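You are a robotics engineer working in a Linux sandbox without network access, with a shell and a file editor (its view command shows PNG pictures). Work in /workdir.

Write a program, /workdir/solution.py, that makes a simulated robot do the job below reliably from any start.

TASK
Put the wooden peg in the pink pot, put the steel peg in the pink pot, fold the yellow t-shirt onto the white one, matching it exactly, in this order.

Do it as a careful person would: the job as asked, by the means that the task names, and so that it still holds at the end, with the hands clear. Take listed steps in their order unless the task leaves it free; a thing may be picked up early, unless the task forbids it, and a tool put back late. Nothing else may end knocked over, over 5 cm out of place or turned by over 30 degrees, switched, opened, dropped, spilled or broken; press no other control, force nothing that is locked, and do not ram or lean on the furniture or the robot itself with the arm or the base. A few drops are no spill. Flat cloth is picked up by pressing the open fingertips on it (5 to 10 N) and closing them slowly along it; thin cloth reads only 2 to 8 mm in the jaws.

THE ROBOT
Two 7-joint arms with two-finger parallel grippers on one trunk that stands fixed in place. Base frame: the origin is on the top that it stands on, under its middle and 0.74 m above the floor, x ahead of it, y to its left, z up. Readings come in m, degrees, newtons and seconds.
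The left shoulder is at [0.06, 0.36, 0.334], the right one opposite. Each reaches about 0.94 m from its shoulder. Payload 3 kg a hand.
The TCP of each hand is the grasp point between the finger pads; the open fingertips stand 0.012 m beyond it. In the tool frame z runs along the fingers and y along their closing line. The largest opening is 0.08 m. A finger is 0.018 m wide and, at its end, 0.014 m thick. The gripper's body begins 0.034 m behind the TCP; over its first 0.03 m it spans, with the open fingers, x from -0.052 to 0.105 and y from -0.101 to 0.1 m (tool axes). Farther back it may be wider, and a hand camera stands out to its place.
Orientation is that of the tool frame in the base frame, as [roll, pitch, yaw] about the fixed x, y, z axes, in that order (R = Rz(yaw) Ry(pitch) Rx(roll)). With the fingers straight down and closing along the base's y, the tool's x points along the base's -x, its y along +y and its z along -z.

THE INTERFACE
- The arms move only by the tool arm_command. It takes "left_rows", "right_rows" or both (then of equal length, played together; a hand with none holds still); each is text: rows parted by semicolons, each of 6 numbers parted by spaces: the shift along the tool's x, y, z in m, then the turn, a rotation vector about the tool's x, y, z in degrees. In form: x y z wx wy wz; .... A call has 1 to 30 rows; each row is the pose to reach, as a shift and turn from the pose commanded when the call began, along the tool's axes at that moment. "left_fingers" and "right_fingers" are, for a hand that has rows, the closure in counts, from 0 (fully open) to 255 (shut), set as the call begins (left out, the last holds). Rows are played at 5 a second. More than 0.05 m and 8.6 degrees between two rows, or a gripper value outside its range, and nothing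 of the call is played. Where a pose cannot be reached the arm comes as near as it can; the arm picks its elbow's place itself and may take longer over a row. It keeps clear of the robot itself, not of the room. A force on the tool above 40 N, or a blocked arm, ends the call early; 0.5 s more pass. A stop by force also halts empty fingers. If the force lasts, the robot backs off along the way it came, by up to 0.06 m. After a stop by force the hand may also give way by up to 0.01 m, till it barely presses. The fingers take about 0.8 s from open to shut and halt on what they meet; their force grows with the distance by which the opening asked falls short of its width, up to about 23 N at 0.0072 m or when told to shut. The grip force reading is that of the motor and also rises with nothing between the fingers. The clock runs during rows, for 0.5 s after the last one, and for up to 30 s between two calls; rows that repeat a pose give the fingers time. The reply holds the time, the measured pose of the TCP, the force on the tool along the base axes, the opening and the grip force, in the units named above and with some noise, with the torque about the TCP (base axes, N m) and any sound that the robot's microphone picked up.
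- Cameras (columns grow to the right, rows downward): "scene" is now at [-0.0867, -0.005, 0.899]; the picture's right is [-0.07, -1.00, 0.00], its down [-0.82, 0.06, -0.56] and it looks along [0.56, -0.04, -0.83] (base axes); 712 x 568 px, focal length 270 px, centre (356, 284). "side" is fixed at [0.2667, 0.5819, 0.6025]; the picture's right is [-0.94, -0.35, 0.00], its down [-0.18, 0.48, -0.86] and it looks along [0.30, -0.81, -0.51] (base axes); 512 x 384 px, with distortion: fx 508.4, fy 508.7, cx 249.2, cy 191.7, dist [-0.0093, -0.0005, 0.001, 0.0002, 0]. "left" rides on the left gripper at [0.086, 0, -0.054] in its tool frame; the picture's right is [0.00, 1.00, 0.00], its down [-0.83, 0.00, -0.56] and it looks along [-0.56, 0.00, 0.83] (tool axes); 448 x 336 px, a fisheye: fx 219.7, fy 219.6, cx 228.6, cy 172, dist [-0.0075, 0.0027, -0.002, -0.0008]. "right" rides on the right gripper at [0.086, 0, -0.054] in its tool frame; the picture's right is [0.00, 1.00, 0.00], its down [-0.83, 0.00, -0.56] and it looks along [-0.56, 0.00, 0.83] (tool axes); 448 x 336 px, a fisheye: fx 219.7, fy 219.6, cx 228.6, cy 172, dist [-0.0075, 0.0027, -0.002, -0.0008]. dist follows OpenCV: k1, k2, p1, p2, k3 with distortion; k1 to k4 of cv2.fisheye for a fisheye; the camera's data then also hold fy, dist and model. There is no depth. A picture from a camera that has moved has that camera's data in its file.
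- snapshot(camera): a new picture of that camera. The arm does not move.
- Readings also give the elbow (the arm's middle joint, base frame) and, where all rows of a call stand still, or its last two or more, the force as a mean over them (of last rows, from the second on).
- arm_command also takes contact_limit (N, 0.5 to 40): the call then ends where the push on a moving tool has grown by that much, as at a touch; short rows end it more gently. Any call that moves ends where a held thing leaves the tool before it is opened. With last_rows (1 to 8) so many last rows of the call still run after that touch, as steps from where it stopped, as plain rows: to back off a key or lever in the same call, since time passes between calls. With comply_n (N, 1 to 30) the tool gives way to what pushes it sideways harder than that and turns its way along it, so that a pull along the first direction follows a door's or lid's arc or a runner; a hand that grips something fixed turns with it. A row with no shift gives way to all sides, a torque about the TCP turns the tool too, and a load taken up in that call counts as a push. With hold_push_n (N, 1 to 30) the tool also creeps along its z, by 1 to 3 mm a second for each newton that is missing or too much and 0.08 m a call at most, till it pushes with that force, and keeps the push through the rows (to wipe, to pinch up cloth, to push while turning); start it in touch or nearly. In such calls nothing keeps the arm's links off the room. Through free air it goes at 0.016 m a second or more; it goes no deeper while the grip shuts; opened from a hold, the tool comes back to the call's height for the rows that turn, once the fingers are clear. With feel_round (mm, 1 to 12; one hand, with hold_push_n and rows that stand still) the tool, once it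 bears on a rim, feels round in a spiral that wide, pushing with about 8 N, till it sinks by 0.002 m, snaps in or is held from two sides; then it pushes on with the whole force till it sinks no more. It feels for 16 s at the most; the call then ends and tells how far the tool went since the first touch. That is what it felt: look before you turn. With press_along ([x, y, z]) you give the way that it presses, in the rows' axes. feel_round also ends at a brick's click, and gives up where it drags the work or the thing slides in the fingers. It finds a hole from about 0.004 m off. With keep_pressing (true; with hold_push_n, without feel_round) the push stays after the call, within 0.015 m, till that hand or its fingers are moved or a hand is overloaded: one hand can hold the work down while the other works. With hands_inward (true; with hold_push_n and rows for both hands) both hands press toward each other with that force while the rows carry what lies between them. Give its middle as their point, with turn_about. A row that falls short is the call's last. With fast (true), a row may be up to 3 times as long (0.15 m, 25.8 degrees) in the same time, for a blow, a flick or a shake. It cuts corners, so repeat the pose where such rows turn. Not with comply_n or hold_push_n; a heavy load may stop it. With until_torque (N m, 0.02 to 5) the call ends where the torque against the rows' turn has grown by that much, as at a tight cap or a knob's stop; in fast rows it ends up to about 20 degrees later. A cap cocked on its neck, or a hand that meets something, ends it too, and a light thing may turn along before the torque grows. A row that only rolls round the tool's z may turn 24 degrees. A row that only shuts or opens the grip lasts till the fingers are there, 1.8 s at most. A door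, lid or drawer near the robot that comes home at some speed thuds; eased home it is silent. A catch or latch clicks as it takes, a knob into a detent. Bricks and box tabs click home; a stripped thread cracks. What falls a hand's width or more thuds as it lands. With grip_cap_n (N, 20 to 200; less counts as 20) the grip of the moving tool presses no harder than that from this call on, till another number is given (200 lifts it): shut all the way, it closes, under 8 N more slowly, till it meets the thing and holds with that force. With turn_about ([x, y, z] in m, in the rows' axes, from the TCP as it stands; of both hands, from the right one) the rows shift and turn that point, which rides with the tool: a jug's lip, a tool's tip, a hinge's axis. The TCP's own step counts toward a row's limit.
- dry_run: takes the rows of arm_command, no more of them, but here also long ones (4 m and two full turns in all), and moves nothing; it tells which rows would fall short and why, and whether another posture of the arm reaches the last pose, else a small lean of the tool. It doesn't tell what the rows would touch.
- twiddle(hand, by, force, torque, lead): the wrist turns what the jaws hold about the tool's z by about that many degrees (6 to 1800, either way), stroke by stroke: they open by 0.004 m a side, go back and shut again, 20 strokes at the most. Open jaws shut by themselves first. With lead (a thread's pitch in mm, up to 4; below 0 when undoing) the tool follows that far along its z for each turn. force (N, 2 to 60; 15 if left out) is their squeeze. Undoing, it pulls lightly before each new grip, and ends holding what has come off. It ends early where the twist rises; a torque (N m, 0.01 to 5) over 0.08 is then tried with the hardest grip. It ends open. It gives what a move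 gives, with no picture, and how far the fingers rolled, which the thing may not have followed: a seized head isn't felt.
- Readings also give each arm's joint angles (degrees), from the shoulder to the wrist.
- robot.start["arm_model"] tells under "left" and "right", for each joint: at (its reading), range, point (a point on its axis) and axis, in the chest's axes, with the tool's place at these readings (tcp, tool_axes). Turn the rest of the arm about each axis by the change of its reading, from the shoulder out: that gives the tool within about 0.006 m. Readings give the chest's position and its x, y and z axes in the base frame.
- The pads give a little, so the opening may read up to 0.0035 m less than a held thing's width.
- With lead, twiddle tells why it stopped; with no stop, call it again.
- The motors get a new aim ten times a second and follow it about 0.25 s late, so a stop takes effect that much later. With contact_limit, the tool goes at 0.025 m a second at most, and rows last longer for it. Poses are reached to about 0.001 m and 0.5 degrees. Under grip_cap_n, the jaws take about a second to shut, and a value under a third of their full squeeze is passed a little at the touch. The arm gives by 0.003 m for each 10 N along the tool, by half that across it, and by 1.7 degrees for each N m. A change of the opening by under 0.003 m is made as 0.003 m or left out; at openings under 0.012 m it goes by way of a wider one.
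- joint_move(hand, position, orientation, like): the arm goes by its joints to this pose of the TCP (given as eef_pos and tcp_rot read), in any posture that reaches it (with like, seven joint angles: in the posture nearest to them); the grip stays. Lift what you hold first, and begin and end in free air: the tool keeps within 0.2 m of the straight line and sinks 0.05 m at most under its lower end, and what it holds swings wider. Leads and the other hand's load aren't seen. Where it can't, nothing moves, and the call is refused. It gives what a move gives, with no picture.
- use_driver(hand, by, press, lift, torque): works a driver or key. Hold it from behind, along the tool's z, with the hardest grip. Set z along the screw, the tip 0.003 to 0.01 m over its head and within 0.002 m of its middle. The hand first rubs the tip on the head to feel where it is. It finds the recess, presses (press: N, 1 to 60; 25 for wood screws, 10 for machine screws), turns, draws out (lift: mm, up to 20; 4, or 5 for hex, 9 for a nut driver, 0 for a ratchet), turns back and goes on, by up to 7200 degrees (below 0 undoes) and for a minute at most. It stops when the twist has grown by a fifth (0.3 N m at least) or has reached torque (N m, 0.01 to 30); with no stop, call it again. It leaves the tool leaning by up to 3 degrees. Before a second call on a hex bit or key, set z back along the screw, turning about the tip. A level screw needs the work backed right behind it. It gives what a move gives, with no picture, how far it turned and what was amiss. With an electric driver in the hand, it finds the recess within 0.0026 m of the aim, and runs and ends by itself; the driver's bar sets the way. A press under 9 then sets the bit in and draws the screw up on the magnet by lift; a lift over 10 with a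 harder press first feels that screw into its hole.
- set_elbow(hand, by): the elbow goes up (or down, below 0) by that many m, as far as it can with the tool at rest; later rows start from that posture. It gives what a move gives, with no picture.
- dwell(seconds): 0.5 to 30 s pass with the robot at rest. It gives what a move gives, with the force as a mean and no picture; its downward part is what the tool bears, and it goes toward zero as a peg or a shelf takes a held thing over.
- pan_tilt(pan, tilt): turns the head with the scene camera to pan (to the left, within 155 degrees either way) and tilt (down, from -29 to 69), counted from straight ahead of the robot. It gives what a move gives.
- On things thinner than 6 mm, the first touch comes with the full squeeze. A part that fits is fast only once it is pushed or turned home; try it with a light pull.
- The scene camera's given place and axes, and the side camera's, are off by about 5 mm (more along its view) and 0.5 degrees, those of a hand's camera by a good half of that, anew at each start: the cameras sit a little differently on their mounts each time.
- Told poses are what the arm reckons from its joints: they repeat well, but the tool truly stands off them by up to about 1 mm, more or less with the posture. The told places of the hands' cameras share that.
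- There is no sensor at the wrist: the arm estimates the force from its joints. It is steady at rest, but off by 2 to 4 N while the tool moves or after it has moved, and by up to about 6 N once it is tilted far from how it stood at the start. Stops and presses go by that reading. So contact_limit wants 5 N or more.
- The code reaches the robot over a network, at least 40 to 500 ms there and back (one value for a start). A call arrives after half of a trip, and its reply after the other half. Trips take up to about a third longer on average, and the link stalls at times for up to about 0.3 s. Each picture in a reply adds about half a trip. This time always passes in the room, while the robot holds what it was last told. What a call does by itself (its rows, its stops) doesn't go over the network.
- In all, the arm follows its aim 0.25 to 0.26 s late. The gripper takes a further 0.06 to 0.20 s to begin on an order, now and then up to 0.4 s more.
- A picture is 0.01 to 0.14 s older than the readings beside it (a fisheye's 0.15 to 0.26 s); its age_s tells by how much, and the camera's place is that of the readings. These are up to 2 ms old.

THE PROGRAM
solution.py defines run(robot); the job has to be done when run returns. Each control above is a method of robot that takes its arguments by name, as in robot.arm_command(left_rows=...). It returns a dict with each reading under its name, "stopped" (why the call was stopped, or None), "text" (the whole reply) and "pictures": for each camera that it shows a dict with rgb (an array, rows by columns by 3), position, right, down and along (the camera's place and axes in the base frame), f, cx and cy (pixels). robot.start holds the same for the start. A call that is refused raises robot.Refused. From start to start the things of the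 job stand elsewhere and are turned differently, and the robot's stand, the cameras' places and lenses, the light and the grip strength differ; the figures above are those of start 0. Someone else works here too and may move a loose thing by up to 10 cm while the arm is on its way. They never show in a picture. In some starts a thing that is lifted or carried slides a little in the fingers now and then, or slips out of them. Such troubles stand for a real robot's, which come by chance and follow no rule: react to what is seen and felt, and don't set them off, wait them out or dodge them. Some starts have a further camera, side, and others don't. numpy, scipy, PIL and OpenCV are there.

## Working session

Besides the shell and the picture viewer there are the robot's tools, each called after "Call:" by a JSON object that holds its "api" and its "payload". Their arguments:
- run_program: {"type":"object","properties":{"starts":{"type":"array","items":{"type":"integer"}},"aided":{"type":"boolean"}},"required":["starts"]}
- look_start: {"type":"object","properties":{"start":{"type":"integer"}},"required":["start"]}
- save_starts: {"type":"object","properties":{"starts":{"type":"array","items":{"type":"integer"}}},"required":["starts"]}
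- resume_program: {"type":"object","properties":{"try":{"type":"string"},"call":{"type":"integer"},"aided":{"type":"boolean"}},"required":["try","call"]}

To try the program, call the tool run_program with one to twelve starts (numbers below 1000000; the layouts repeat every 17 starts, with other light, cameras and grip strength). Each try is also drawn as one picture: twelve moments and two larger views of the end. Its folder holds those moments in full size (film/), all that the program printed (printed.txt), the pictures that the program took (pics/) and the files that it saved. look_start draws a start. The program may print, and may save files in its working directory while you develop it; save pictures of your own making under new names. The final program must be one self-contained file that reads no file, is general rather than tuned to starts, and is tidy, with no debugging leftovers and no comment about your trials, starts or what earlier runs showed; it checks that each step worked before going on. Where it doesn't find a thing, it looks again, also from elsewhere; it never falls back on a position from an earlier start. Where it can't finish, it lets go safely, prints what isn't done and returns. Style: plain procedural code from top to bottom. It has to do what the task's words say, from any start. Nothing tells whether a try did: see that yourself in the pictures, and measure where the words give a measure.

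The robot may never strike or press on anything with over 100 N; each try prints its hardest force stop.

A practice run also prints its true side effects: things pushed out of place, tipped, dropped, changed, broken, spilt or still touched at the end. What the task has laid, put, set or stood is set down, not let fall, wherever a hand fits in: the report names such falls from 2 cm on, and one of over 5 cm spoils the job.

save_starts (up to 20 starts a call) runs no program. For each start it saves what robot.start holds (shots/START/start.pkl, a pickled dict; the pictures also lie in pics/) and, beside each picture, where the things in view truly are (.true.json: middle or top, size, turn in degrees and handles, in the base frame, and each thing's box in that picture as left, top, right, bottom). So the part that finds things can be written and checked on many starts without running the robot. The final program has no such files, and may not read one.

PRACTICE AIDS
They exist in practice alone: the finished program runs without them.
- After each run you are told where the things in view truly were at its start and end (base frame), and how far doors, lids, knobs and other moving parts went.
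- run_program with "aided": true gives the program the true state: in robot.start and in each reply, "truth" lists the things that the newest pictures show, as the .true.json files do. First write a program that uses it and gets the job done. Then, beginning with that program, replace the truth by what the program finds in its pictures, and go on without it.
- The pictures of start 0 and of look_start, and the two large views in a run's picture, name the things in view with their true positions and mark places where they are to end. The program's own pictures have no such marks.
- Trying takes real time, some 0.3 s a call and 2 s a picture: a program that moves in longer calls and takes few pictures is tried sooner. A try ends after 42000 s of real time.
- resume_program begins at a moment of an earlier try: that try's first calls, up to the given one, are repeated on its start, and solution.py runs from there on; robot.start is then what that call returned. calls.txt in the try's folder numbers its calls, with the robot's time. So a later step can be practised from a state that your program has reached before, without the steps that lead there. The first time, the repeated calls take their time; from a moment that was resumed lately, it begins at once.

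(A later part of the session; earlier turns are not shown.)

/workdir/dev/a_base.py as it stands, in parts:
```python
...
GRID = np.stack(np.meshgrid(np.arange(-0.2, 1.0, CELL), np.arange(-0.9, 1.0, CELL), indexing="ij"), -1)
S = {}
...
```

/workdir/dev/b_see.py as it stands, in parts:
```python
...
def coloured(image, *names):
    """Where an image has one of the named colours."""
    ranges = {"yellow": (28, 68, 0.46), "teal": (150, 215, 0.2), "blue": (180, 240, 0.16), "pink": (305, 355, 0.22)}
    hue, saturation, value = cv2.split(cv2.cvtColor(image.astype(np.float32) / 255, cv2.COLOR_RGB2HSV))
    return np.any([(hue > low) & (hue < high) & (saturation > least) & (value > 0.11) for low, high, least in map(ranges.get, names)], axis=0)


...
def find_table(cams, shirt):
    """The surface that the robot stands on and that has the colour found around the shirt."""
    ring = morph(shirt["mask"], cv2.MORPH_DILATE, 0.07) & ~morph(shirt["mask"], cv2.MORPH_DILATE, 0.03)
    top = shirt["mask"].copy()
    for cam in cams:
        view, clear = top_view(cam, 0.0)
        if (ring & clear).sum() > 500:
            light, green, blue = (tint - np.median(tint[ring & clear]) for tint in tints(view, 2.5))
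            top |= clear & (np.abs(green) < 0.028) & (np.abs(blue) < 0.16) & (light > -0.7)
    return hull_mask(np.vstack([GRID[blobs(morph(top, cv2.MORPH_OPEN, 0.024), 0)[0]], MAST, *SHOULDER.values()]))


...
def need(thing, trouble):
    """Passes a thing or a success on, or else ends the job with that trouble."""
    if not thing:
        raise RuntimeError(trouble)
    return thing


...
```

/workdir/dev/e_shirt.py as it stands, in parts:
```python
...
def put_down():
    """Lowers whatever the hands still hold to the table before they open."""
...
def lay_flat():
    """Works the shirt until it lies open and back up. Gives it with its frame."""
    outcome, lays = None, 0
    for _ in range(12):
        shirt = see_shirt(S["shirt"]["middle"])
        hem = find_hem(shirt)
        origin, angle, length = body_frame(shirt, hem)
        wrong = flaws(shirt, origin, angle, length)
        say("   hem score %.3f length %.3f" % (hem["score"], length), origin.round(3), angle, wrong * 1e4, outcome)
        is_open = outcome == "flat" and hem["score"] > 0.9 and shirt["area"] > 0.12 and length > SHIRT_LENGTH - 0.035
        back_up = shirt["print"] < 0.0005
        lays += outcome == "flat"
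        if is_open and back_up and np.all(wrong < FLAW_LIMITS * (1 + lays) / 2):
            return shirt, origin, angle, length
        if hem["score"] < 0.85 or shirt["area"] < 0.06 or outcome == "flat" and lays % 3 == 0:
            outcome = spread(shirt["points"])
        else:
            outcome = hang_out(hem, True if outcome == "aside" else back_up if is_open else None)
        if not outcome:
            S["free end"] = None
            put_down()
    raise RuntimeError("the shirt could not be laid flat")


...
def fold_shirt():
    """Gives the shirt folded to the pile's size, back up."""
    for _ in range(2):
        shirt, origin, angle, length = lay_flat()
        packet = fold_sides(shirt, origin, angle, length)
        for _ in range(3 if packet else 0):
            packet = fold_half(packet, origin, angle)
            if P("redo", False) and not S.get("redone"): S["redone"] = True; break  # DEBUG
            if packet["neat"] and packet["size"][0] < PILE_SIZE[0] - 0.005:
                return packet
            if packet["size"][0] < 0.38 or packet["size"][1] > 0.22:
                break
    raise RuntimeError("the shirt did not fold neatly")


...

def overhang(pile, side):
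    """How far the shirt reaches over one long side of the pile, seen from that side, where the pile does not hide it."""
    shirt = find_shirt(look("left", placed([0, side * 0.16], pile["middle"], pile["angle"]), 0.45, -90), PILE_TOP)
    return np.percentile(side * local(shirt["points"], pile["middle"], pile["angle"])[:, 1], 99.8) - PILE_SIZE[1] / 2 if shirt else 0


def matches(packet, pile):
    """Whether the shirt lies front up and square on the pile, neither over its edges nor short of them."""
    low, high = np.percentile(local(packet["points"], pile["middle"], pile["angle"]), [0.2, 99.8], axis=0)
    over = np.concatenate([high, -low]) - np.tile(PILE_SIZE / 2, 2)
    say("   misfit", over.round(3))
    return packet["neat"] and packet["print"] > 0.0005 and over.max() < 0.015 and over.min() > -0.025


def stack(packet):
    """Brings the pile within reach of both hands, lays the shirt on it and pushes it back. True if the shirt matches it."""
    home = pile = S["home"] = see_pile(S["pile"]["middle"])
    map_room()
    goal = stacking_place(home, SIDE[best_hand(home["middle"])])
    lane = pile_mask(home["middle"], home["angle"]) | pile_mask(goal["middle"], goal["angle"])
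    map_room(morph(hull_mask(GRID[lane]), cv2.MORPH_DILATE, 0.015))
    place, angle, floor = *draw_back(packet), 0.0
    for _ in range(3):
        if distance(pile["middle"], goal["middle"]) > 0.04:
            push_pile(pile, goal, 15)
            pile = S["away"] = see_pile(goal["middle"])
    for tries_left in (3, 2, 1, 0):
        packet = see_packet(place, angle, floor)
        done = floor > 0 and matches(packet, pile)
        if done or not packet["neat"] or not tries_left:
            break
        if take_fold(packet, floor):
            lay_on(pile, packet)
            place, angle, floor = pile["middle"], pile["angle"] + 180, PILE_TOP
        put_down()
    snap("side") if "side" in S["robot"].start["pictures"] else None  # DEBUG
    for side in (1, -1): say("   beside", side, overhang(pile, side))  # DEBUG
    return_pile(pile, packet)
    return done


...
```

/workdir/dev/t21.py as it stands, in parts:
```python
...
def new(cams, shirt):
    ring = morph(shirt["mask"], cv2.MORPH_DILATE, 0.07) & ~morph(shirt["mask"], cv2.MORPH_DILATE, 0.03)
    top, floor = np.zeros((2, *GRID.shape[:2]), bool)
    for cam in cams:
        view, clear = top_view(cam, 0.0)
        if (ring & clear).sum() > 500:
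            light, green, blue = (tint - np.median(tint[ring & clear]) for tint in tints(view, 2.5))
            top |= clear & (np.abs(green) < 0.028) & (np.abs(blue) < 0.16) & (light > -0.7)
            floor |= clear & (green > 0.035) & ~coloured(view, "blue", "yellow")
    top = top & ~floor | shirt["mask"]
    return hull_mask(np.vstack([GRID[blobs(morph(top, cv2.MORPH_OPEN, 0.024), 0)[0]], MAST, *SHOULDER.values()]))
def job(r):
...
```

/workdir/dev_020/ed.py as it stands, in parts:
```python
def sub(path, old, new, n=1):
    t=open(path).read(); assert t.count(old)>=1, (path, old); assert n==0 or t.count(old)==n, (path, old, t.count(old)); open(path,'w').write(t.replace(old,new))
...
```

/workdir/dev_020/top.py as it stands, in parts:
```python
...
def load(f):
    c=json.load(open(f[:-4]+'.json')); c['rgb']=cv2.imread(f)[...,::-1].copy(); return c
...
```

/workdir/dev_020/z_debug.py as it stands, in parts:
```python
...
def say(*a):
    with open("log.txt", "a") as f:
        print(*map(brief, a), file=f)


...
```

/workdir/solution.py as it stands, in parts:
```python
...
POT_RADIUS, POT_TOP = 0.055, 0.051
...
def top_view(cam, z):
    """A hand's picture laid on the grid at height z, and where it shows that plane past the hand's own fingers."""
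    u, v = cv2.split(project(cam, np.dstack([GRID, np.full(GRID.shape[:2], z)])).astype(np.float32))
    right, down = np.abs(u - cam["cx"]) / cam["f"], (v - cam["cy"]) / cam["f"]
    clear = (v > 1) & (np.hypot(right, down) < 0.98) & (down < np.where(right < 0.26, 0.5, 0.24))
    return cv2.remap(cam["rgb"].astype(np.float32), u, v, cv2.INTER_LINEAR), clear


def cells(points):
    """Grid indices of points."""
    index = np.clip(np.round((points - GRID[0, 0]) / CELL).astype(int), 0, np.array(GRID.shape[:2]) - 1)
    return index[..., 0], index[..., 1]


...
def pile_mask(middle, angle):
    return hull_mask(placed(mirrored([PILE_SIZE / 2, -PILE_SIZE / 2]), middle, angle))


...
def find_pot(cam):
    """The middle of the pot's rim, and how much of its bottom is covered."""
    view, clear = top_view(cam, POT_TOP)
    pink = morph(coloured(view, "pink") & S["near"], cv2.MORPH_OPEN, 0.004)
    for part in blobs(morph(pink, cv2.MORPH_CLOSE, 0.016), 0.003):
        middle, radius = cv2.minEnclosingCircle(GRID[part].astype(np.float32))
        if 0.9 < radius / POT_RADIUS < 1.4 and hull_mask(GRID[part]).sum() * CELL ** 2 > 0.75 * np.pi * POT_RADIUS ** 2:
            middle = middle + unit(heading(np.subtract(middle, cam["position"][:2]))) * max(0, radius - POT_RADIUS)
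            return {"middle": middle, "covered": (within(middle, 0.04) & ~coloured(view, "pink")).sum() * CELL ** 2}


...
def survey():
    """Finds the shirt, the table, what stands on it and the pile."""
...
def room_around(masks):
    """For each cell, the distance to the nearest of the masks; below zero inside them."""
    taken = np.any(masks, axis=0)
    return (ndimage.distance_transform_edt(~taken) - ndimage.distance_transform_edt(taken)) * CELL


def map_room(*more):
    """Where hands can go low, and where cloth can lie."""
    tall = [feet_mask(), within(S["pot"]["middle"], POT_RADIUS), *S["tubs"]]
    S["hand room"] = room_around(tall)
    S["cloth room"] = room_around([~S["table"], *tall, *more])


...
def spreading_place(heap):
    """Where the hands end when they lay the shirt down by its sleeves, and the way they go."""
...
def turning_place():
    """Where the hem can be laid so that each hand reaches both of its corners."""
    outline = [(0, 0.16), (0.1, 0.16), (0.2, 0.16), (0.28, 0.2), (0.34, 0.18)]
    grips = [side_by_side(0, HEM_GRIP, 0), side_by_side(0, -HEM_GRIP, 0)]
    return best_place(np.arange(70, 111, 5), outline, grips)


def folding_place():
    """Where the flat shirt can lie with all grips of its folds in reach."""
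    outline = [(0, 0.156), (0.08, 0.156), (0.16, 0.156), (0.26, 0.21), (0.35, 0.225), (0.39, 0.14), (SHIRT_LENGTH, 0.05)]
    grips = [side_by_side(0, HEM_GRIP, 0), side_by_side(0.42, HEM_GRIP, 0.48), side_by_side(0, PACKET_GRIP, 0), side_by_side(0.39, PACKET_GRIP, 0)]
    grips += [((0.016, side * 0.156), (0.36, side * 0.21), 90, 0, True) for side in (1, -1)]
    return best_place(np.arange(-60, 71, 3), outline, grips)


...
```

```bash
cd /workdir; cat dev/z_debug.py; cat dev/build.py; cat dev/ed.py; cat dev/t19.py; cat dev/t11.py
```

```text
import os, time, pickle
T0 = time.time()
try:
    KEY = int(os.getcwd().split("start")[-1])
except ValueError:
    KEY = -1


def P(name, default):
    return VARIANTS.get(KEY, {}).get(name, VARIANTS.get("all", {}).get(name, default))


def brief(x):
    if isinstance(x, dict):
        return "{" + " ".join("%s:%s" % (k, brief(v)) for k, v in x.items() if k not in ("points", "mask")) + "}"
        return "[" + " ".join(brief(v) for v in x) + "]"
    if isinstance(x, (float, np.floating)):
        return "%.0f" % x if abs(x) > 3 else "%.4f" % x if abs(x) < 0.005 and x else "%.3f" % x
    return str(x)


def say(*a):
    with open("log.txt", "a") as f:
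        print(*map(brief, a), file=f)


def tell(tag=""):
    r = S["reply"]
    say("[%s] t=%.1f real=%.0f" % (tag, r["time_s"], time.time() - T0),
        *["| %s %s F%s w%.4f" % (h[0], " ".join("%.3f" % v if i < 3 else "%.0f" % v for i, v in enumerate(measured(h))), r[h + "_wrist_force"], r[h + "_gripper_width"]) for h in HANDS])


def remarks(reply):
    return [x[:170] for x in reply["text"].split("\n") if not x.startswith(("left_", "right_", "time_s", "chest", "head", "truth"))][:1]


def keep(camera, reply):
    S["snap"] = reply
    S["n"] = S.get("n", 0) + 1
    pickle.dump(dict(cam=reply["pictures"][camera], truth=reply.get("truth"), tag=camera, aim=dict(S["aim"]), t=S["reply"]["time_s"]), open("shot%03d_%s.pkl" % (S["n"], camera), "wb"))
    with open("log.txt", "a") as f:
        f.write("#%d" % S["n"])
    return reply


def truth(name):
    for t in S.get("snap", {}).get("truth", None) or []:
        if t["name"].startswith(name):
            return {k: v for k, v in t.items() if k not in ("box", "size", "foot_top_z", "name", "corners")}


def trace(reply):
    with open("joints.txt", "a") as f:
        print("%.1f" % reply["time_s"], *["| %s %s q %s" % (h[0], " ".join("%.3f" % v if i < 3 else "%.0f" % v for i, v in enumerate(measured(h))), " ".join("%.0f" % v for v in reply[h + "_joint angles"])) for h in HANDS], file=f)
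"""build.py 'VARIANTS dict' -> solution.py with logging;  build.py final -> without."""
import sys,re,ast
src="".join(open('/workdir/dev/'+f).read() for f in ('a_base.py','b_see.py','c_plan.py','d_pegs.py','e_shirt.py'))
if sys.argv[1]=='final':
    src="".join(l for l in src.splitlines(True) if not re.match(r'\s*(say|tell)\(',l) and '# DEBUG' not in l)
    src=re.sub(r'\bP\("\w+", ([^()]+)\)',r'\1',src)
    src=src.replace('keep(camera, S["robot"].snapshot(camera=camera))','S["robot"].snapshot(camera=camera)')
else:
    src+=open('/workdir/dev/z_debug.py').read()+"\n\nVARIANTS = "+sys.argv[1]+"\n"
ast.parse(src); open('/workdir/solution.py','w').write(src)
def sub(path, old, new, n=1):
    t=open(path).read(); assert t.count(old)>=1, (path, old); assert n==0 or t.count(old)==n, (path, old, t.count(old)); open(path,'w').write(t.replace(old,new))
A,B,C,D,E=['/workdir/dev/'+f for f in ('a_base.py','b_see.py','c_plan.py','d_pegs.py','e_shirt.py')]
import sys,pickle,glob,json,os; sys.path[:0]=['/workdir','/workdir/dev']
runs=[os.path.abspath(r) for r in sys.argv[1:]]
os.chdir('/tmp')
import solution as M
from solution import *
M.say=lambda *a:None
for r in runs:
    cams=[pickle.load(open(f,'rb'))['cam'] for f in sorted(glob.glob(f'{r}/shot*.pkl'))[:2]]; it=iter(cams*3)
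    M.travel=lambda *a:True; M.snap=lambda h: next(it)
    cs=survey(); S['pot']=[p for p in map(find_pot,cs) if p][0]
    map_room(pile_mask(S["pile"]["middle"], S["pile"]["angle"]))
    for near,w in ((0.345,2),(0.38,2),(0.38,6)):
        def reach_cost(hand, places, z=0.0):
            radius = distance(places, SHOULDER[hand])
            nearest, farthest = (near, 0.76) if z < 0.1 else (0.27, 0.785 - 0.25 * (z - 0.15) ** 2)
            return 0.02 * (radius - 0.55) ** 2 + w * np.maximum(0, nearest - radius) ** 2 + 6 * np.maximum(0, radius - farthest) ** 2
        M.reach_cost=reach_cost
        got={}; bp=M.best_place
        def spy(angles,outline,grips,*a): got.update(outline=outline,grips=grips); return bp(angles,outline,grips,*a)
        M.best_place=spy; o,a=folding_place(); M.best_place=bp
        rr=lambda h,s,t: '%.2f'%distance(placed([s,t],o,a),SHOULDER[h])
        print(r[-3:],near,w,o.round(2),a,'pot',S['pot']['middle'].round(2),'hem',rr('left',0,.147),rr('right',0,-.147),'half',rr('left',0,.071),rr('right',0,-.071),'sleeve',rr('left',.36,-.21),'end',rr('left',.39,.071),rr('right',.39,-.071),'out',[round(float(1e3*place_cost(o,a,[x],[])),1) for x in got['outline']],'g',[round(float(1e3*place_cost(o,a,[],[g])),1) for g in got['grips']])
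"""Replays the pictures of an old cloth run through the whole program on a kinematic fake."""
import sys,pickle,glob,json,os; sys.path[:0]=['/workdir','/workdir/dev']
from top import load
from fake import Fake
old,sv,lay=sys.argv[1:4]
fs=[f for f in sorted(glob.glob(f'/workdir/runs/{old}/pics/*_left.png'))[1:] if load(f)['position'][2]>0.3 and load(f)['along'][2]<-0.93]
import cv2,numpy as np
def cam(f):
    c=json.load(open(f[:-4]+'.json')); c['rgb']=cv2.imread(f)[...,::-1].copy(); return c
L=[cam(f) for f in fs]; L=L[1:-4]+L[:1]+L[-4:]
Sc=[cam(f) for f in sorted(glob.glob(f'/workdir/runs/{old}/pics/*_scene.png'))[1:]]
D=[pickle.load(open(f,'rb'))['cam'] for f in sorted(glob.glob(f'/workdir/runs/{sv}/shot*.pkl'))[:2]]
os.chdir('/tmp')
import solution as M
M.say=lambda *a: print(*map(M.brief,a)); M.tell=lambda *a:None; M.keep=lambda c,r:r
q={'left':D[:1]+L,'right':D[1:],'scene':Sc,'side':[None]*9}
class F(Fake):
    def snapshot(s,camera): return {'pictures':{camera:q[camera].pop(0) if len(q[camera])>1 else q[camera][0]}}
    def arm_command(s,**a):
        r=Fake.arm_command(s,**a); r.update(stopped=None,text=''); return r
M.choose_peg_hand=lambda cams:M.S.update(pot=[p for p in map(M.find_pot,cams) if p][0]); M.put_peg=lambda *a:0
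f=F(int(lay)); M.run(f); print(f.t,len(f.log),f.log[:40])
```

```bash
cd /workdir; for d in runs/02[0135]_start*; do if [ -f $d/log.txt ]; then echo "$d $(grep -E '^ +packet|#[0-9]+.*packet' $d/log.txt | sed -E 's/.*packet \[[^]]*\] [^ ]+ \[([^]]*)\] fill ([0-9.]+) (\w+)/\1 \3;/' | tr '\n' ' ') $(grep misfit $d/log.txt | tail -1)"; fi; done
```

```text
runs/020_start100  
runs/020_start15  
runs/020_start32  
runs/020_start49  
runs/020_start66  
runs/020_start83  
runs/021_start206 0.206 0.188 True; 0.207 0.188 True; 0.215 0.186 True; 0.216 0.186 True;     misfit [-0.009 -0.0030 -0.000 0.0040]
runs/021_start208 0.203 0.182 True; 0.206 0.183 True; 0.210 0.187 True; 0.211 0.187 True;     misfit [-0.007 0.0040 -0.006 0.0010]
runs/021_start209 0.205 0.197 True; 0.210 0.193 True; 0.214 0.195 True; 0.215 0.196 True;     misfit [-0.010 0.0020 -0.000 0.006]
runs/021_start210 0.207 0.181 True; 0.210 0.180 True; 0.213 0.183 True; 0.214 0.182 True;     misfit [-0.012 -0.0030 -0.0010 0.0010]
runs/021_start211 0.214 0.183 True; 0.218 0.181 True; 0.222 0.186 True; 0.224 0.186 True;     misfit [-0.0040 0.006 0.0020 -0.0040]
runs/021_start213 0.252 0.184 True; 0.254 0.184 True; 0.266 0.192 False; 0.266 0.198 False;     misfit [0.023 0.0020 0.019 0.016]
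runs/021_start214 0.204 0.191 True; 0.207 0.188 True; 0.216 0.189 True; 0.216 0.190 True;     misfit [-0.0010 0.0030 -0.007 0.0030]
runs/021_start215 0.228 0.184 True; 0.228 0.185 True; 0.224 0.197 True; 0.225 0.195 True;     misfit [0.0020 0.006 -0.0030 0.012]
runs/021_start216 0.209 0.186 True; 0.214 0.185 True; 0.227 0.188 True; 0.228 0.188 True;     misfit [0.005 0.0010 -0.0020 0.006]
runs/021_start218 0.214 0.197 True; 0.215 0.197 True; 0.225 0.197 True; 0.228 0.202 True; 0.229 0.200 True;     misfit [0.0010 0.015 0.005 0.006]
runs/021_start219 0.204 0.176 True; 0.206 0.175 True; 0.209 0.182 True; 0.209 0.182 True;     misfit [-0.014 -0.0040 -0.0030 0.0040]
runs/021_start220 0.207 0.193 True; 0.210 0.192 True; 0.222 0.193 True; 0.223 0.193 True;     misfit [-0.0020 -0.000 0.0030 0.010]
runs/023_start221  
runs/023_start222  
runs/023_start223  
runs/023_start224  
runs/023_start225  
runs/023_start226  
runs/023_start227  
runs/023_start229  
runs/023_start230  
runs/023_start232  
runs/023_start233  
runs/023_start235  
runs/025_start240 0.221 0.186 True;     packet = fold_shirt()  
runs/025_start241 0.209 0.181 True; 0.214 0.179 True; 0.214 0.181 True; 0.215 0.181 True;     misfit [-0.010 0.0040 -0.000 -0.006]
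runs/025_start242 0.213 0.185 True; 0.208 0.197 True;  
runs/025_start243 0.207 0.180 True; 0.210 0.180 True; 0.212 0.182 True; 0.214 0.182 True;     misfit [-0.009 -0.005 -0.0010 0.0040]
runs/025_start244 0.209 0.187 True;     packet = fold_shirt()  
runs/025_start245 0.214 0.182 True; 0.221 0.192 True;  
runs/025_start246 0.210 0.179 True;     packet = fold_shirt()  
runs/025_start247 0.216 0.191 True; 0.220 0.191 True; 0.231 0.194 True; 0.231 0.194 True;     misfit [-0.0040 0.0040 0.009 0.0020]
runs/025_start249 0.212 0.184 True; 0.215 0.181 True; 0.217 0.185 True; 0.218 0.185 True;     misfit [-0.011 -0.005 0.0030 0.008]
runs/025_start250 0.207 0.192 True;     packet = fold_shirt()  
runs/025_start252 0.204 0.189 True; 0.206 0.188 True; 0.213 0.193 True; 0.213 0.193 True;     misfit [0.0020 0.006 -0.012 0.0020]
runs/025_start253     packet = fold_shirt()  
```

```bash
cd /workdir; cp -r dev dev_025; python3 - <<'EOF'
exec(open('/workdir/dev/ed.py').read())
sub(B,'''    """The surface that the robot stands on and that has the colour found around the shirt."""''','''    """The surface that the robot stands on: it has the colour found around the shirt, and no picture shows the greener floor there."""''')
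sub(B,'''    top = shirt["mask"].copy()
''','''    top, floor = np.zeros((2, *GRID.shape[:2]), bool)
''')
sub(B,'''(light > -0.7)
''','''(light > -0.7)
            floor |= clear & (green > 0.035) & ~coloured(view, "blue", "yellow")
    top = top & ~floor | shirt["mask"]
''')
t=open(E).read()
a=t.index('def overhang('); b=t.index('def matches(')
open(E,'w').write(t[:a]+t[b:])
sub(E,'''    for side in (1, -1): say("   beside", side, overhang(pile, side))  # DEBUG
''','')
sub(E,'PILE_SIZE[0] - 0.005:','PILE_SIZE[0]:')
sub(E,'''    outcome, lays = None, 0
''','''    outcome, lays, misses = None, 0, 0
''')
sub(E,'''shirt["area"] < 0.06 or outcome == "flat" and lays % 3 == 0:''','''shirt["area"] < 0.06 or misses == 2 or outcome == "flat" and lays % 3 == 0:''')
sub(E,'''        if not outcome:
            S["free end"] = None
            put_down()
''','''        misses = 0 if outcome else misses + 1
        if misses:
            S["free end"] = None
            put_down()
        need(misses < 4, "the shirt could not be taken up")
''')
EOF
python3 dev/build.py '{}'; cat dev/t18.py; python3 dev/t11.py 009_start2 010_start104 2 | tail -30
```

```text
import sys,pickle,glob,json,os; sys.path[:0]=['/workdir','/workdir/dev']
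runs=[os.path.abspath(r) for r in sys.argv[1:]]
os.chdir('/tmp')
import solution as M
from solution import *
M.say=lambda *a:None
from mont import mont
ims=[]
for r in runs:
    cams=[pickle.load(open(f,'rb'))['cam'] for f in sorted(glob.glob(f'{r}/shot*.pkl'))[:2]]; it=iter(cams*3)
    M.travel=lambda *a:True; M.snap=lambda h: next(it)
    cs=survey(); S['pot']=[p for p in map(find_pot,cs) if p][0]
    map_room(pile_mask(S["pile"]["middle"], S["pile"]["angle"]))
    got={}
    bp=M.best_place
    def spy(angles,outline,grips,*a): got.update(outline=outline,grips=grips); return bp(angles,outline,grips,*a)
    M.best_place=spy; o,a=folding_place(); M.best_place=bp
    print(r[-12:],o.round(3),a,'outline',[round(float(place_cost(o,a,[x],[])),4) for x in got['outline']],'grips',[round(float(place_cost(o,a,[],[g])),4) for g in got['grips']])
    if r[-3:] in('151','134','100'):
      for an in range(-60,91,10):
        o2,_=bp([an],got['outline'],got['grips']); print('   ',an,o2.round(2),round(float(place_cost(o2,an,got['outline'],got['grips'])),4))
    v=top_view(cams[0],0)[0][...,::-1].astype(np.uint8).copy()
    cv2.drawContours(v,cv2.findContours((S['cloth room']>0).astype(np.uint8),1,1)[0],-1,(0,0,255),1)
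    pts=SHIRT_OUTLINE+[(s,-t) for s,t in SHIRT_OUTLINE[::-1]]
    cv2.polylines(v,[np.stack(cells(placed(pts,o,a))[::-1],-1).astype(np.int32)],True,(0,160,0),2)
    for h in HANDS:
        for rr in (0.345,0.76): cv2.circle(v,tuple(map(int,cells(SHOULDER[h])[::-1])),int(rr/CELL),(255,0,0),1)
    ims.append(np.ascontiguousarray(v[::-1,::-1][100:560,100:700]))
mont(ims,'/workdir/v/m.png',2,600)
see: area 0.0800 print 0.0000 None
   side -1 [-0.007 0.089] [0.347 0.104]
   change [-0.0020 -0.0020]
   dry every row is in reach
see: area 0.0396 print 0.0000 None
   packet [0.491 0.129] 28 [0.215 0.188] fill 0.984 True
   fit {middle:[0.542 0.594] angle:4 score:0.137} 4 0.986 0.051
   pile {middle:[0.542 0.594] angle:4 score:0.137} None None
   stack [0.009 [0.539 0.244] -0.500]
   place [0.230 -0.020] 33 cost 0.0025
   change [-0.0020 -0.0020]
   fit {middle:[0.536 0.266] angle:4 score:0.115} 1.997 1.000 0.047
   pile {middle:[0.536 0.266] angle:4 score:0.115} None None
see: area 0.0404 print 0.0000 None
   packet [0.387 0.016] 18 [0.218 0.197] fill 0.939 True
   change [-0.0020 -0.0020]
see: area 0.0426 print 0.0020 None
   packet [0.539 0.262] 186 [0.223 0.193] fill 0.994 True
   misfit [0.0020 -0.0020 -0.0030 0.011]
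see: area 0.0418 print 0.0016 None
   packet [0.545 0.491] 182 [0.222 0.191] fill 0.986 True
   back {middle:[0.542 0.495] angle:0.500} {middle:[0.542 0.594] angle:4 score:0.137} None None
see: area 0.0418 print 0.0016 None
   packet [0.545 0.491] 182 [0.222 0.191] fill 0.986 True
   back {middle:[0.542 0.495] angle:0.500} {middle:[0.542 0.594] angle:4 score:0.137} None None
see: area 0.0418 print 0.0016 None
   packet [0.545 0.491] 182 [0.222 0.191] fill 0.986 True
   back {middle:[0.542 0.495] angle:0.500} {middle:[0.542 0.594] angle:4 score:0.137} None None
Not done: push the pile back to its place
251.4 3 [(22.8, 'left', [0.33, 0.4, 0.45], -104, np.float64(0.3)), (22.8, 'left', [0.33, 0.4, 0.45], -104, np.float64(0.3)), (22.8, 'left', [0.33, 0.4, 0.45], -104, np.float64(0.3))]
```

```bash
cd /workdir; cat > dev/t22.py <<'EOF'
import sys,pickle,glob,json,os; sys.path[:0]=['/workdir','/workdir/dev']
os.chdir('/tmp')
import solution as M
from solution import *
from multiprocessing import Pool
cv2.setNumThreads(1)
M.say=lambda *a:None
def job(r):
    fs=sorted(glob.glob(f'{r}/shot*.pkl'))[:2]
    if len(fs)<2 or not fs[0].endswith('001_left.pkl') or not fs[1].endswith('002_right.pkl'): return
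    D=[pickle.load(open(f,'rb')) for f in fs]; cams=[d['cam'] for d in D]
    if min(c['position'][2] for c in cams)<0.5: return
    it=iter(cams*3); M.travel=lambda *a:True; M.snap=lambda h: next(it)
    try: cs=survey()
    except RuntimeError: return r[-12:],'no survey'
    S['pot']=next(filter(None,map(find_pot,cs)),None)
    if not S['pot']: return r[-12:],'no pot'
    edge=room_around([~S['table']])
    pegs={t['name'][:5]:round(float(edge[cells(np.array(t.get('middle',t.get('top'))[:2]))]),3) for d in D for t in d['truth'] or [] if 'peg' in t['name']}
    map_room(pile_mask(S["pile"]["middle"], S["pile"]["angle"]))
    o,a=folding_place(); e,b=spreading_place(S['shirt']['middle']); t,c=turning_place()
    return int(r.split('start')[1])%17,r.split('/')[-1],len(S['tubs']),'fold',o.round(2).tolist(),a,'spread',e.round(2).tolist(),b,'turn',t.round(2).tolist(),c,pegs
if __name__=='__main__':
    res=[x for x in Pool(4).map(job,sorted(glob.glob('/workdir/runs/0[012]*_start*'))) if x]
    for x in sorted(res,key=lambda x:str(x[0]).zfill(2)): print(*x)
EOF
time python3 dev/t22.py
```

```text
multiprocessing.pool.RemoteTraceback: 
"""
Traceback (most recent call last):
  File "/workdir/dev/t22.py", line 19, in job
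    pegs={t['name'][:5]:round(float(edge[cells(np.array(t.get('middle',t.get('top'))[:2]))]),3) for d in D for t in d['truth'] or [] if 'peg' in t['name']}
                                                        ~~~~~~~~~~~~~~~~~~~~~~~~~~~~^^^^
TypeError: 'NoneType' object is not subscriptable
"""

The above exception was the direct cause of the following exception:

Traceback (most recent call last):
  File "/workdir/dev/t22.py", line 24, in <module>
    res=[x for x in Pool(4).map(job,sorted(glob.glob('/workdir/runs/0[012]*_start*'))) if x]
                    ~~~~~~~~~~~^^^^^^^^^^^^^^^^^^^^^^^^^^^^^^^^^^^^^^^^^^^^^^^^^^^^^^^
TypeError: 'NoneType' object is not subscriptable

real	0m31.916s
user	0m48.265s
sys	0m1.452s
```

```bash
cd /workdir; python3 - <<'EOF'
import pickle
d=pickle.load(open('runs/025_start247/shot001_left.pkl','rb'))
for t in d['truth']: print({k:v for k,v in t.items() if k!='box'})
EOF
```

```text
{'name': 'wooden peg', 'centre': [0.645, -0.162, 0.008], 'size': [0.072, 0.019, 0.016], 'yaw': 172.0, 'tilt': 0, 'foot_top_z': [0.0, 0.016]}
{'name': 'pink pot', 'centre': [0.471, -0.222, 0.025], 'size': [0.11, 0.11, 0.051], 'yaw': 69.0, 'tilt': 0, 'foot_top_z': [0.0, 0.051]}
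{'name': 'steel peg', 'centre': [0.631, -0.299, 0.008], 'size': [0.072, 0.019, 0.016], 'yaw': -157.0, 'tilt': 0, 'foot_top_z': [0.0, 0.016]}
{'name': 'yellow t-shirt', 'centre': [0.523, 0.179, 0.032], 'corners': [[0.452, 0.279, 0.004], [0.422, 0.23, 0.004], [0.571, 0.062, 0.008], [0.622, 0.135, 0.002]], 'top_z': 0.111, 'own_corners': [[0.444, 0.175, 0.001], [0.516, 0.183, 0.001], [0.572, 0.081, 0.001], [0.468, 0.256, 0.001]], 'lies_open': 0.2, 'neck': [0.607, 0.157, 0.005]}
```

```bash
cd /workdir; sed -i "s/t.get('middle',t.get('top'))/t['centre']/" dev/t22.py; time python3 dev/t22.py
```

```text
0 014_start119 1 fold [0.27, -0.05] 27.0 spread [0.64, 0.04] 0.0 turn [0.44, 0.0] 90.0 {'woode': 0.07, 'steel': 0.092}
0 015_start136 1 fold [0.28, -0.04] 27.0 spread [0.64, 0.04] 0.0 turn [0.44, -0.01] 90.0 {'woode': 0.066, 'steel': 0.088}
0 018_start153 1 fold [0.27, -0.04] 24.0 spread [0.64, 0.04] 0.0 turn [0.44, 0.0] 90.0 {'woode': 0.066, 'steel': 0.088}
0 023_start221 1 fold [0.27, -0.05] 27.0 spread [0.64, 0.04] 0.0 turn [0.44, -0.01] 90.0 {'woode': 0.068, 'steel': 0.09}
1 012_start120 1 fold [0.26, -0.07] 39.0 spread [0.63, 0.16] -5.0 turn [0.44, 0.0] 90.0 {'woode': 0.06, 'steel': 0.092}
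1 014_start120 1 fold [0.26, -0.07] 39.0 spread [0.63, 0.16] -5.0 turn [0.44, 0.0] 90.0 {'woode': 0.062, 'steel': 0.094}
1 015_start137 1 fold [0.26, -0.07] 39.0 spread [0.63, 0.16] -5.0 turn [0.44, 0.0] 90.0 {'woode': 0.066, 'steel': 0.098}
1 017_start1 1 fold [0.26, -0.07] 39.0 spread [0.63, 0.17] -5.0 turn [0.44, 0.01] 90.0 {'woode': 0.06, 'steel': 0.09}
1 018_start154 1 fold [0.26, -0.07] 39.0 spread [0.63, 0.15] -5.0 turn [0.44, 0.01] 90.0 {'woode': 0.064, 'steel': 0.096}
1 023_start222 1 fold [0.26, -0.07] 39.0 spread [0.64, 0.17] -5.0 turn [0.44, 0.0] 90.0 {'woode': 0.068, 'steel': 0.1}
2 017_start2 1 fold [0.27, -0.05] 27.0 spread [0.63, 0.17] -5.0 turn [0.44, 0.0] 90.0 {'woode': 0.074, 'steel': 0.092}
2 021_start206 1 fold [0.27, -0.04] 24.0 spread [0.63, 0.17] -5.0 turn [0.44, 0.0] 90.0 {}
2 023_start223 1 fold [0.27, -0.04] 24.0 spread [0.63, 0.17] -5.0 turn [0.44, 0.0] 90.0 {'woode': 0.076, 'steel': 0.094}
2 025_start240 1 fold [0.27, -0.04] 24.0 spread [0.63, 0.17] -5.0 turn [0.44, 0.0] 90.0 {'woode': 0.074, 'steel': 0.092}
3 015_start139 1 fold [0.27, -0.06] 27.0 spread [0.63, 0.17] -5.0 turn [0.44, 0.0] 90.0 {'woode': 0.098, 'steel': 0.102}
3 018_start156 1 fold [0.27, -0.06] 27.0 spread [0.63, 0.17] -5.0 turn [0.44, 0.0] 90.0 {'woode': 0.098, 'steel': 0.104}
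3 023_start224 1 fold [0.27, -0.06] 27.0 spread [0.64, 0.17] -5.0 turn [0.44, 0.0] 90.0 {'woode': 0.098, 'steel': 0.103}
3 025_start241 1 fold [0.27, -0.06] 27.0 spread [0.64, 0.08] 0.0 turn [0.44, 0.0] 90.0 {'woode': 0.09, 'steel': 0.094}
4 021_start208 1 fold [0.28, -0.08] 33.0 spread [0.63, 0.19] -5.0 turn [0.44, 0.0] 90.0 {}
4 023_start225 1 fold [0.28, -0.08] 33.0 spread [0.64, 0.19] -5.0 turn [0.44, 0.0] 90.0 {'woode': 0.062, 'steel': 0.066}
4 025_start242 1 fold [0.28, -0.08] 33.0 spread [0.63, 0.18] -5.0 turn [0.44, 0.0] 90.0 {'woode': 0.058, 'steel': 0.06}
5 014_start124 1 fold [0.27, -0.04] 24.0 spread [0.63, 0.17] -5.0 turn [0.44, 0.0] 90.0 {'woode': 0.098, 'steel': 0.102}
5 017_start5 1 fold [0.27, -0.04] 24.0 spread [0.64, 0.18] -5.0 turn [0.44, 0.0] 90.0 {'woode': 0.1, 'steel': 0.104}
5 021_start209 1 fold [0.27, -0.04] 24.0 spread [0.64, 0.18] -5.0 turn [0.44, 0.0] 90.0 {}
5 023_start226 1 fold [0.27, -0.04] 24.0 spread [0.63, 0.18] -5.0 turn [0.44, 0.0] 90.0 {'woode': 0.1, 'steel': 0.104}
5 025_start243 1 fold [0.27, -0.04] 24.0 spread [0.63, 0.17] -5.0 turn [0.44, 0.0] 90.0 {'woode': 0.098, 'steel': 0.102}
6 014_start125 1 fold [0.27, -0.07] 33.0 spread [0.63, 0.17] -5.0 turn [0.44, 0.0] 90.0 {'woode': 0.062, 'steel': 0.093}
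6 021_start210 1 fold [0.27, -0.07] 30.0 spread [0.64, 0.07] 0.0 turn [0.44, 0.0] 90.0 {}
6 023_start227 1 fold [0.27, -0.07] 30.0 spread [0.64, 0.07] 0.0 turn [0.44, 0.0] 90.0 {'woode': 0.052, 'steel': 0.082}
6 025_start244 1 fold [0.27, -0.06] 30.0 spread [0.63, 0.18] -5.0 turn [0.44, 0.0] 90.0 {'woode': 0.054, 'steel': 0.082}
7 021_start211 1 fold [0.28, -0.06] 30.0 spread [0.64, 0.18] -5.0 turn [0.44, 0.0] 90.0 {}
7 025_start245 1 fold [0.27, -0.07] 36.0 spread [0.63, 0.17] -5.0 turn [0.44, 0.0] 90.0 {'woode': 0.062, 'steel': 0.086}
8 015_start127 1 fold [0.27, -0.05] 27.0 spread [0.64, 0.17] -5.0 turn [0.44, 0.0] 90.0 {'woode': 0.099, 'steel': 0.06}
8 018_start144 1 fold [0.27, -0.05] 27.0 spread [0.64, 0.18] -5.0 turn [0.44, 0.0] 90.0 {'woode': 0.1, 'steel': 0.062}
8 023_start229 1 fold [0.27, -0.05] 27.0 spread [0.65, 0.21] 0.0 turn [0.44, 0.0] 90.0 {'woode': 0.096, 'steel': 0.058}
8 025_start246 1 fold [0.27, -0.05] 27.0 spread [0.65, 0.12] 0.0 turn [0.44, 0.0] 90.0 {'woode': 0.096, 'steel': 0.058}
9 017_start9 1 fold [0.27, -0.06] 27.0 spread [0.63, 0.16] -5.0 turn [0.44, 0.0] 90.0 {'woode': 0.066, 'steel': 0.078}
9 021_start213 1 fold [0.27, -0.06] 27.0 spread [0.64, 0.08] 0.0 turn [0.44, 0.0] 90.0 {}
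9 023_start230 1 fold [0.27, -0.06] 27.0 spread [0.64, 0.17] -5.0 turn [0.44, 0.0] 90.0 {'woode': 0.07, 'steel': 0.082}
9 025_start247 1 fold [0.27, -0.06] 27.0 spread [0.63, 0.17] -5.0 turn [0.44, 0.0] 90.0 {'woode': 0.066, 'steel': 0.078}
10 012_start112 1 fold [0.26, -0.06] 36.0 spread [0.64, 0.09] 0.0 turn [0.44, 0.0] 90.0 {'woode': 0.084, 'steel': 0.078}
10 014_start112 1 fold [0.26, -0.06] 36.0 spread [0.64, 0.09] 0.0 turn [0.44, 0.0] 90.0 {'woode': 0.084, 'steel': 0.078}
10 021_start214 1 fold [0.26, -0.06] 36.0 spread [0.64, 0.1] 0.0 turn [0.44, 0.0] 90.0 {}
11 021_start215 1 fold [0.27, -0.07] 36.0 spread [0.63, 0.18] -5.0 turn [0.44, 0.0] 90.0 {}
11 023_start232 1 fold [0.28, -0.07] 33.0 spread [0.63, 0.18] -5.0 turn [0.44, 0.0] 90.0 {'woode': 0.062, 'steel': 0.094}
11 025_start249 1 fold [0.28, -0.07] 33.0 spread [0.64, 0.2] -5.0 turn [0.44, 0.0] 90.0 {'woode': 0.066, 'steel': 0.098}
12 017_start12 1 fold [0.27, -0.07] 30.0 spread [0.64, 0.16] -5.0 turn [0.44, 0.0] 90.0 {'woode': 0.102, 'steel': 0.094}
12 021_start216 1 fold [0.27, -0.06] 27.0 spread [0.63, 0.15] -5.0 turn [0.44, 0.0] 90.0 {}
12 023_start233 1 fold [0.27, -0.07] 30.0 spread [0.64, 0.08] 0.0 turn [0.44, 0.0] 90.0 {'woode': 0.096, 'steel': 0.088}
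12 025_start250 1 fold [0.27, -0.07] 30.0 spread [0.64, 0.09] 0.0 turn [0.44, 0.0] 90.0 {'woode': 0.098, 'steel': 0.09}
13 017_start13 1 fold [0.27, -0.05] 27.0 spread [0.63, 0.16] -5.0 turn [0.44, 0.0] 90.0 {'woode': 0.104, 'steel': 0.058}
13 018_start149 1 fold [0.27, -0.05] 27.0 spread [0.63, 0.16] -5.0 turn [0.44, 0.0] 90.0 {'woode': 0.102, 'steel': 0.058}
14 015_start133 1 fold [0.28, -0.07] 33.0 spread [0.63, 0.17] -5.0 turn [0.44, 0.0] 90.0 {'woode': 0.066, 'steel': 0.062}
14 021_start218 1 fold [0.27, -0.07] 36.0 spread [0.64, 0.07] 0.0 turn [0.44, 0.0] 90.0 {}
14 023_start235 1 fold [0.28, -0.07] 33.0 spread [0.63, 0.17] -5.0 turn [0.44, 0.0] 90.0 {'woode': 0.066, 'steel': 0.062}
14 025_start252 1 fold [0.28, -0.08] 33.0 spread [0.64, 0.07] 0.0 turn [0.44, 0.0] 90.0 {'woode': 0.064, 'steel': 0.06}
15 012_start117 1 fold [0.21, 0.0] 45.0 spread [0.47, 0.05] -45.0 turn [0.33, -0.01] 85.0 {'woode': 0.088, 'steel': 0.072}
15 014_start117 1 fold [0.21, 0.0] 45.0 spread [0.47, 0.04] -45.0 turn [0.32, -0.01] 85.0 {'woode': 0.088, 'steel': 0.072}
15 015_start134 1 fold [0.21, 0.0] 45.0 spread [0.46, 0.04] -45.0 turn [0.39, 0.0] 105.0 {'woode': 0.086, 'steel': 0.064}
15 018_start151 1 fold [0.21, 0.0] 45.0 spread [0.46, 0.04] -45.0 turn [0.39, -0.01] 105.0 {'woode': 0.085, 'steel': 0.068}
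15 021_start219 1 fold [0.21, 0.0] 45.0 spread [0.46, 0.04] -45.0 turn [0.39, 0.0] 110.0 {}
15 025_start253 1 fold [0.21, 0.01] 45.0 spread [0.47, 0.05] -45.0 turn [0.32, -0.01] 85.0 {'woode': 0.082, 'steel': 0.069}
16 021_start220 1 fold [0.27, -0.07] 33.0 spread [0.65, 0.2] 0.0 turn [0.44, 0.0] 90.0 {}
real	1m54.710s
user	3m41.005s
sys	0m4.349s
```

```bash
cd /workdir; python3 dev/build.py final; wc solution.py; grep -nE 'say\(|tell\(|DEBUG|P\("|keep\(|truth|trace|remarks|open\(|pickle|import' solution.py; python3 - <<'EOF'
import ast,re
src=open('/workdir/solution.py').read()
tree=ast.parse(src)
names=[n.name for n in tree.body if isinstance(n,ast.FunctionDef)]
for n in tree.body:
    if isinstance(n,ast.Assign):
        for t in n.targets:
            names+= [e.id for e in ast.walk(t) if isinstance(e,ast.Name)]
for n in names:
    c=len(re.findall(r'\b%s\b'%n,src))
    if c<2: print('unused',n)
# unused locals / args
for f in ast.walk(tree):
    if isinstance(f,ast.FunctionDef):
        st={n.id for n in ast.walk(f) if isinstance(n,ast.Name) and isinstance(n.ctx,ast.Store)}|{a.arg for a in f.args.args}
        ld={n.id for n in ast.walk(f) if isinstance(n,ast.Name) and isinstance(n.ctx,ast.Load)}
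        if st-ld-{'_'}: print(f.name,st-ld)
print(sorted(set(re.findall(r'S\["([^"]+)"\]',src))))
print(max(map(len,src.splitlines())), sum(len(l)>150 for l in src.splitlines()))
EOF
python3 -m pyflakes solution.py 2>&1 | head
```

```text
 1144  7352 56862 solution.py
6:import cv2
7:import numpy as np
8:from scipy import ndimage
9:from scipy.spatial.transform import Rotation
unused run
find_pot {'clear'}
['aim', 'away', 'cloth room', 'free end', 'hand room', 'home', 'last look', 'moving', 'near', 'pile', 'pot', 'reply', 'robot', 'shirt', 'table', 'tubs']
164 2
python3.13: No module named pyflakes
```

```bash
cd /workdir; python3 - <<'EOF'
exec(open('/workdir/dev/ed.py').read())
sub(B,'''    view, clear = top_view(cam, POT_TOP)''','''    view, _ = top_view(cam, POT_TOP)''')
EOF
python3 dev/build.py final; awk 'length>140{print FILENAME":"NR": "$0}' solution.py; sed -n '/^def stack(/,$p' solution.py
```

```text
solution.py:123:     return eased({h: [*(middle + SIDE[h] * half * unit(across)), z, yaw, *lean(yaw, across - 90, tilt)] for h, yaw in outward_yaws(across).items()})
solution.py:188:     return [{h: S["aim"][h] + [*(shift[h] * min(1, k / 2) if shift else np.zeros(3)), 0, 0, 0] + [0, 0, 0.0003 * (1 - k % 2), 0, 0, 0] for h in hands}
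solution.py:261:             if min(goals[hand][2], S["aim"][hand][2]) > 0.165 and (not there or not again and abs(S["reply"][hand + "_joint angles"][2]) > askew):
solution.py:341:     return np.any([(hue > low) & (hue < high) & (saturation > least) & (value > 0.11) for low, high, least in map(ranges.get, names)], axis=0)
solution.py:476:         corners = placed([points[np.argsort(points[:, 0] - 0.8 * side * points[:, 1])[:6]].mean(0) + [-0.003, side * 0.003] for side in (1, -1)], 0, angle)
solution.py:489:         slope, offset = np.polyfit(*np.transpose([(s, span(points, 1, s).mean()) for s in np.arange(0.04, 0.23, 0.02)] + [neck] * weight), 1)
solution.py:597:     cost = sum(10 * np.maximum(0, 0.015 - S["cloth room"][cells(at((s, t)))]) ** 2 for s, half in outline for t in np.linspace(-half, half, 6))
solution.py:635:     grips = [side_by_side(0, HEM_GRIP, 0), side_by_side(0.42, HEM_GRIP, 0.48), side_by_side(0, PACKET_GRIP, 0), side_by_side(0.39, PACKET_GRIP, 0)]
solution.py:649:         cost = place_cost(lane, angle, outline, grips) + 0.1 * np.cumsum(place_cost(lane, angle, outline, [])) + 0.02 * lengths + 2e-5 * turn ** 2
solution.py:775:     """The change of height after which a hand presses with about 9 N. Near its shoulder the arm is stiff, so it keeps off the bare table."""
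solution.py:844:     """Takes the two points that are farthest apart, at the end that hung free if there is one, draws them taut in the air and lays the shirt down."""
solution.py:856:     if not pinch({h: (a + b) / 2 + SIDE[h] * half * unit(across) for h in HANDS}, across - 90, outward_yaws(across), 0.05, 0.025, scoop=False):
solution.py:965:             moves = [(placed(point * [1, side], origin, angle), placed([point[0], side * (2 * crease - point[1])], origin, angle), point[1] - crease)
solution.py:1032:         carry([shifted(HANDS, unit(packet["angle"]) * -0.02, 0.014), *(pair(place + unit(angle) * 0.012, angle + 90, PACKET_GRIP, z) for z in (0.03, 0.024))], 0.15)
solution.py:1052:         move([at(0, pile["angle"], 0.013, z), at(0.2, along, 0.013, z), at(0.8, along, 0.013, z), at(1, goal["angle"], 0.013, z + 0.001)], speed=0.08)
solution.py:1115:             pile = {"middle": pile["middle"] + packet["middle"] - before["middle"], "angle": pile["angle"] + wrap(packet["angle"] - before["angle"])}
def stack(packet):
    """Brings the pile within reach of both hands, lays the shirt on it and pushes it back. True if the shirt matches it."""
    home = pile = S["home"] = see_pile(S["pile"]["middle"])
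    map_room()
    goal = stacking_place(home, SIDE[best_hand(home["middle"])])
    lane = pile_mask(home["middle"], home["angle"]) | pile_mask(goal["middle"], goal["angle"])
    map_room(morph(hull_mask(GRID[lane]), cv2.MORPH_DILATE, 0.015))
    place, angle, floor = *draw_back(packet), 0.0
    for _ in range(3):
        if distance(pile["middle"], goal["middle"]) > 0.04:
            push_pile(pile, goal, 15)
            pile = S["away"] = see_pile(goal["middle"])
    for tries_left in (3, 2, 1, 0):
        packet = see_packet(place, angle, floor)
        done = floor > 0 and matches(packet, pile)
        if done or not packet["neat"] or not tries_left:
            break
        if take_fold(packet, floor):
            lay_on(pile, packet)
            place, angle, floor = pile["middle"], pile["angle"] + 180, PILE_TOP
        put_down()
    return_pile(pile, packet)
    return done


def return_pile(pile, packet):
    """Pushes the pile back to where it stood. If the shirt covers it, that shows how far it went."""
    home, covered = S["home"], distance(packet["middle"], pile["middle"]) < 0.15
    for _ in range(3):
        if distance(pile["middle"], home["middle"]) < 0.025:
            break
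        push_pile(pile, home, 32)
        if covered:
            before, packet = packet, see_packet(home["middle"], home["angle"] + 180, PILE_TOP)
            pile = {"middle": pile["middle"] + packet["middle"] - before["middle"], "angle": pile["angle"] + wrap(packet["angle"] - before["angle"])}
        else:
            pile = see_pile(home["middle"])
    S["away"] = distance(pile["middle"], home["middle"]) > 0.045


# ---------------------------------------------------------------- the job

def run(robot):
    S.update(robot=robot, reply=robot.start, moving=[], away=None, table=np.ones(GRID.shape[:2], bool))
    S["aim"], S["free end"] = {hand: measured(hand) for hand in HANDS}, None
    todo = ["put the wooden peg in the pot", "put the steel peg in the pot", "fold the yellow shirt", "match it to the white one"]
    try:
        cams = survey()
        hand, below = choose_peg_hand(cams), None
        for kind in ("wooden", "steel"):
            below = put_peg(hand, kind, cams, below)
            todo.pop(0)
        map_room(pile_mask(S["pile"]["middle"], S["pile"]["angle"]))
        packet = fold_shirt()
        todo.pop(0)
        need(stack(packet), "the shirt does not lie squarely on the pile")
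        todo.pop(0)
    except (RuntimeError, robot.Refused) as trouble:
        print("Stopped:", trouble)
        put_down()
    travel({hand: parked(hand) for hand in HANDS}, 0.08)
    if S["away"]:
        todo.append("push the pile back to its place")
    print("Not done: " + "; ".join(todo) if todo else "Done.")
```

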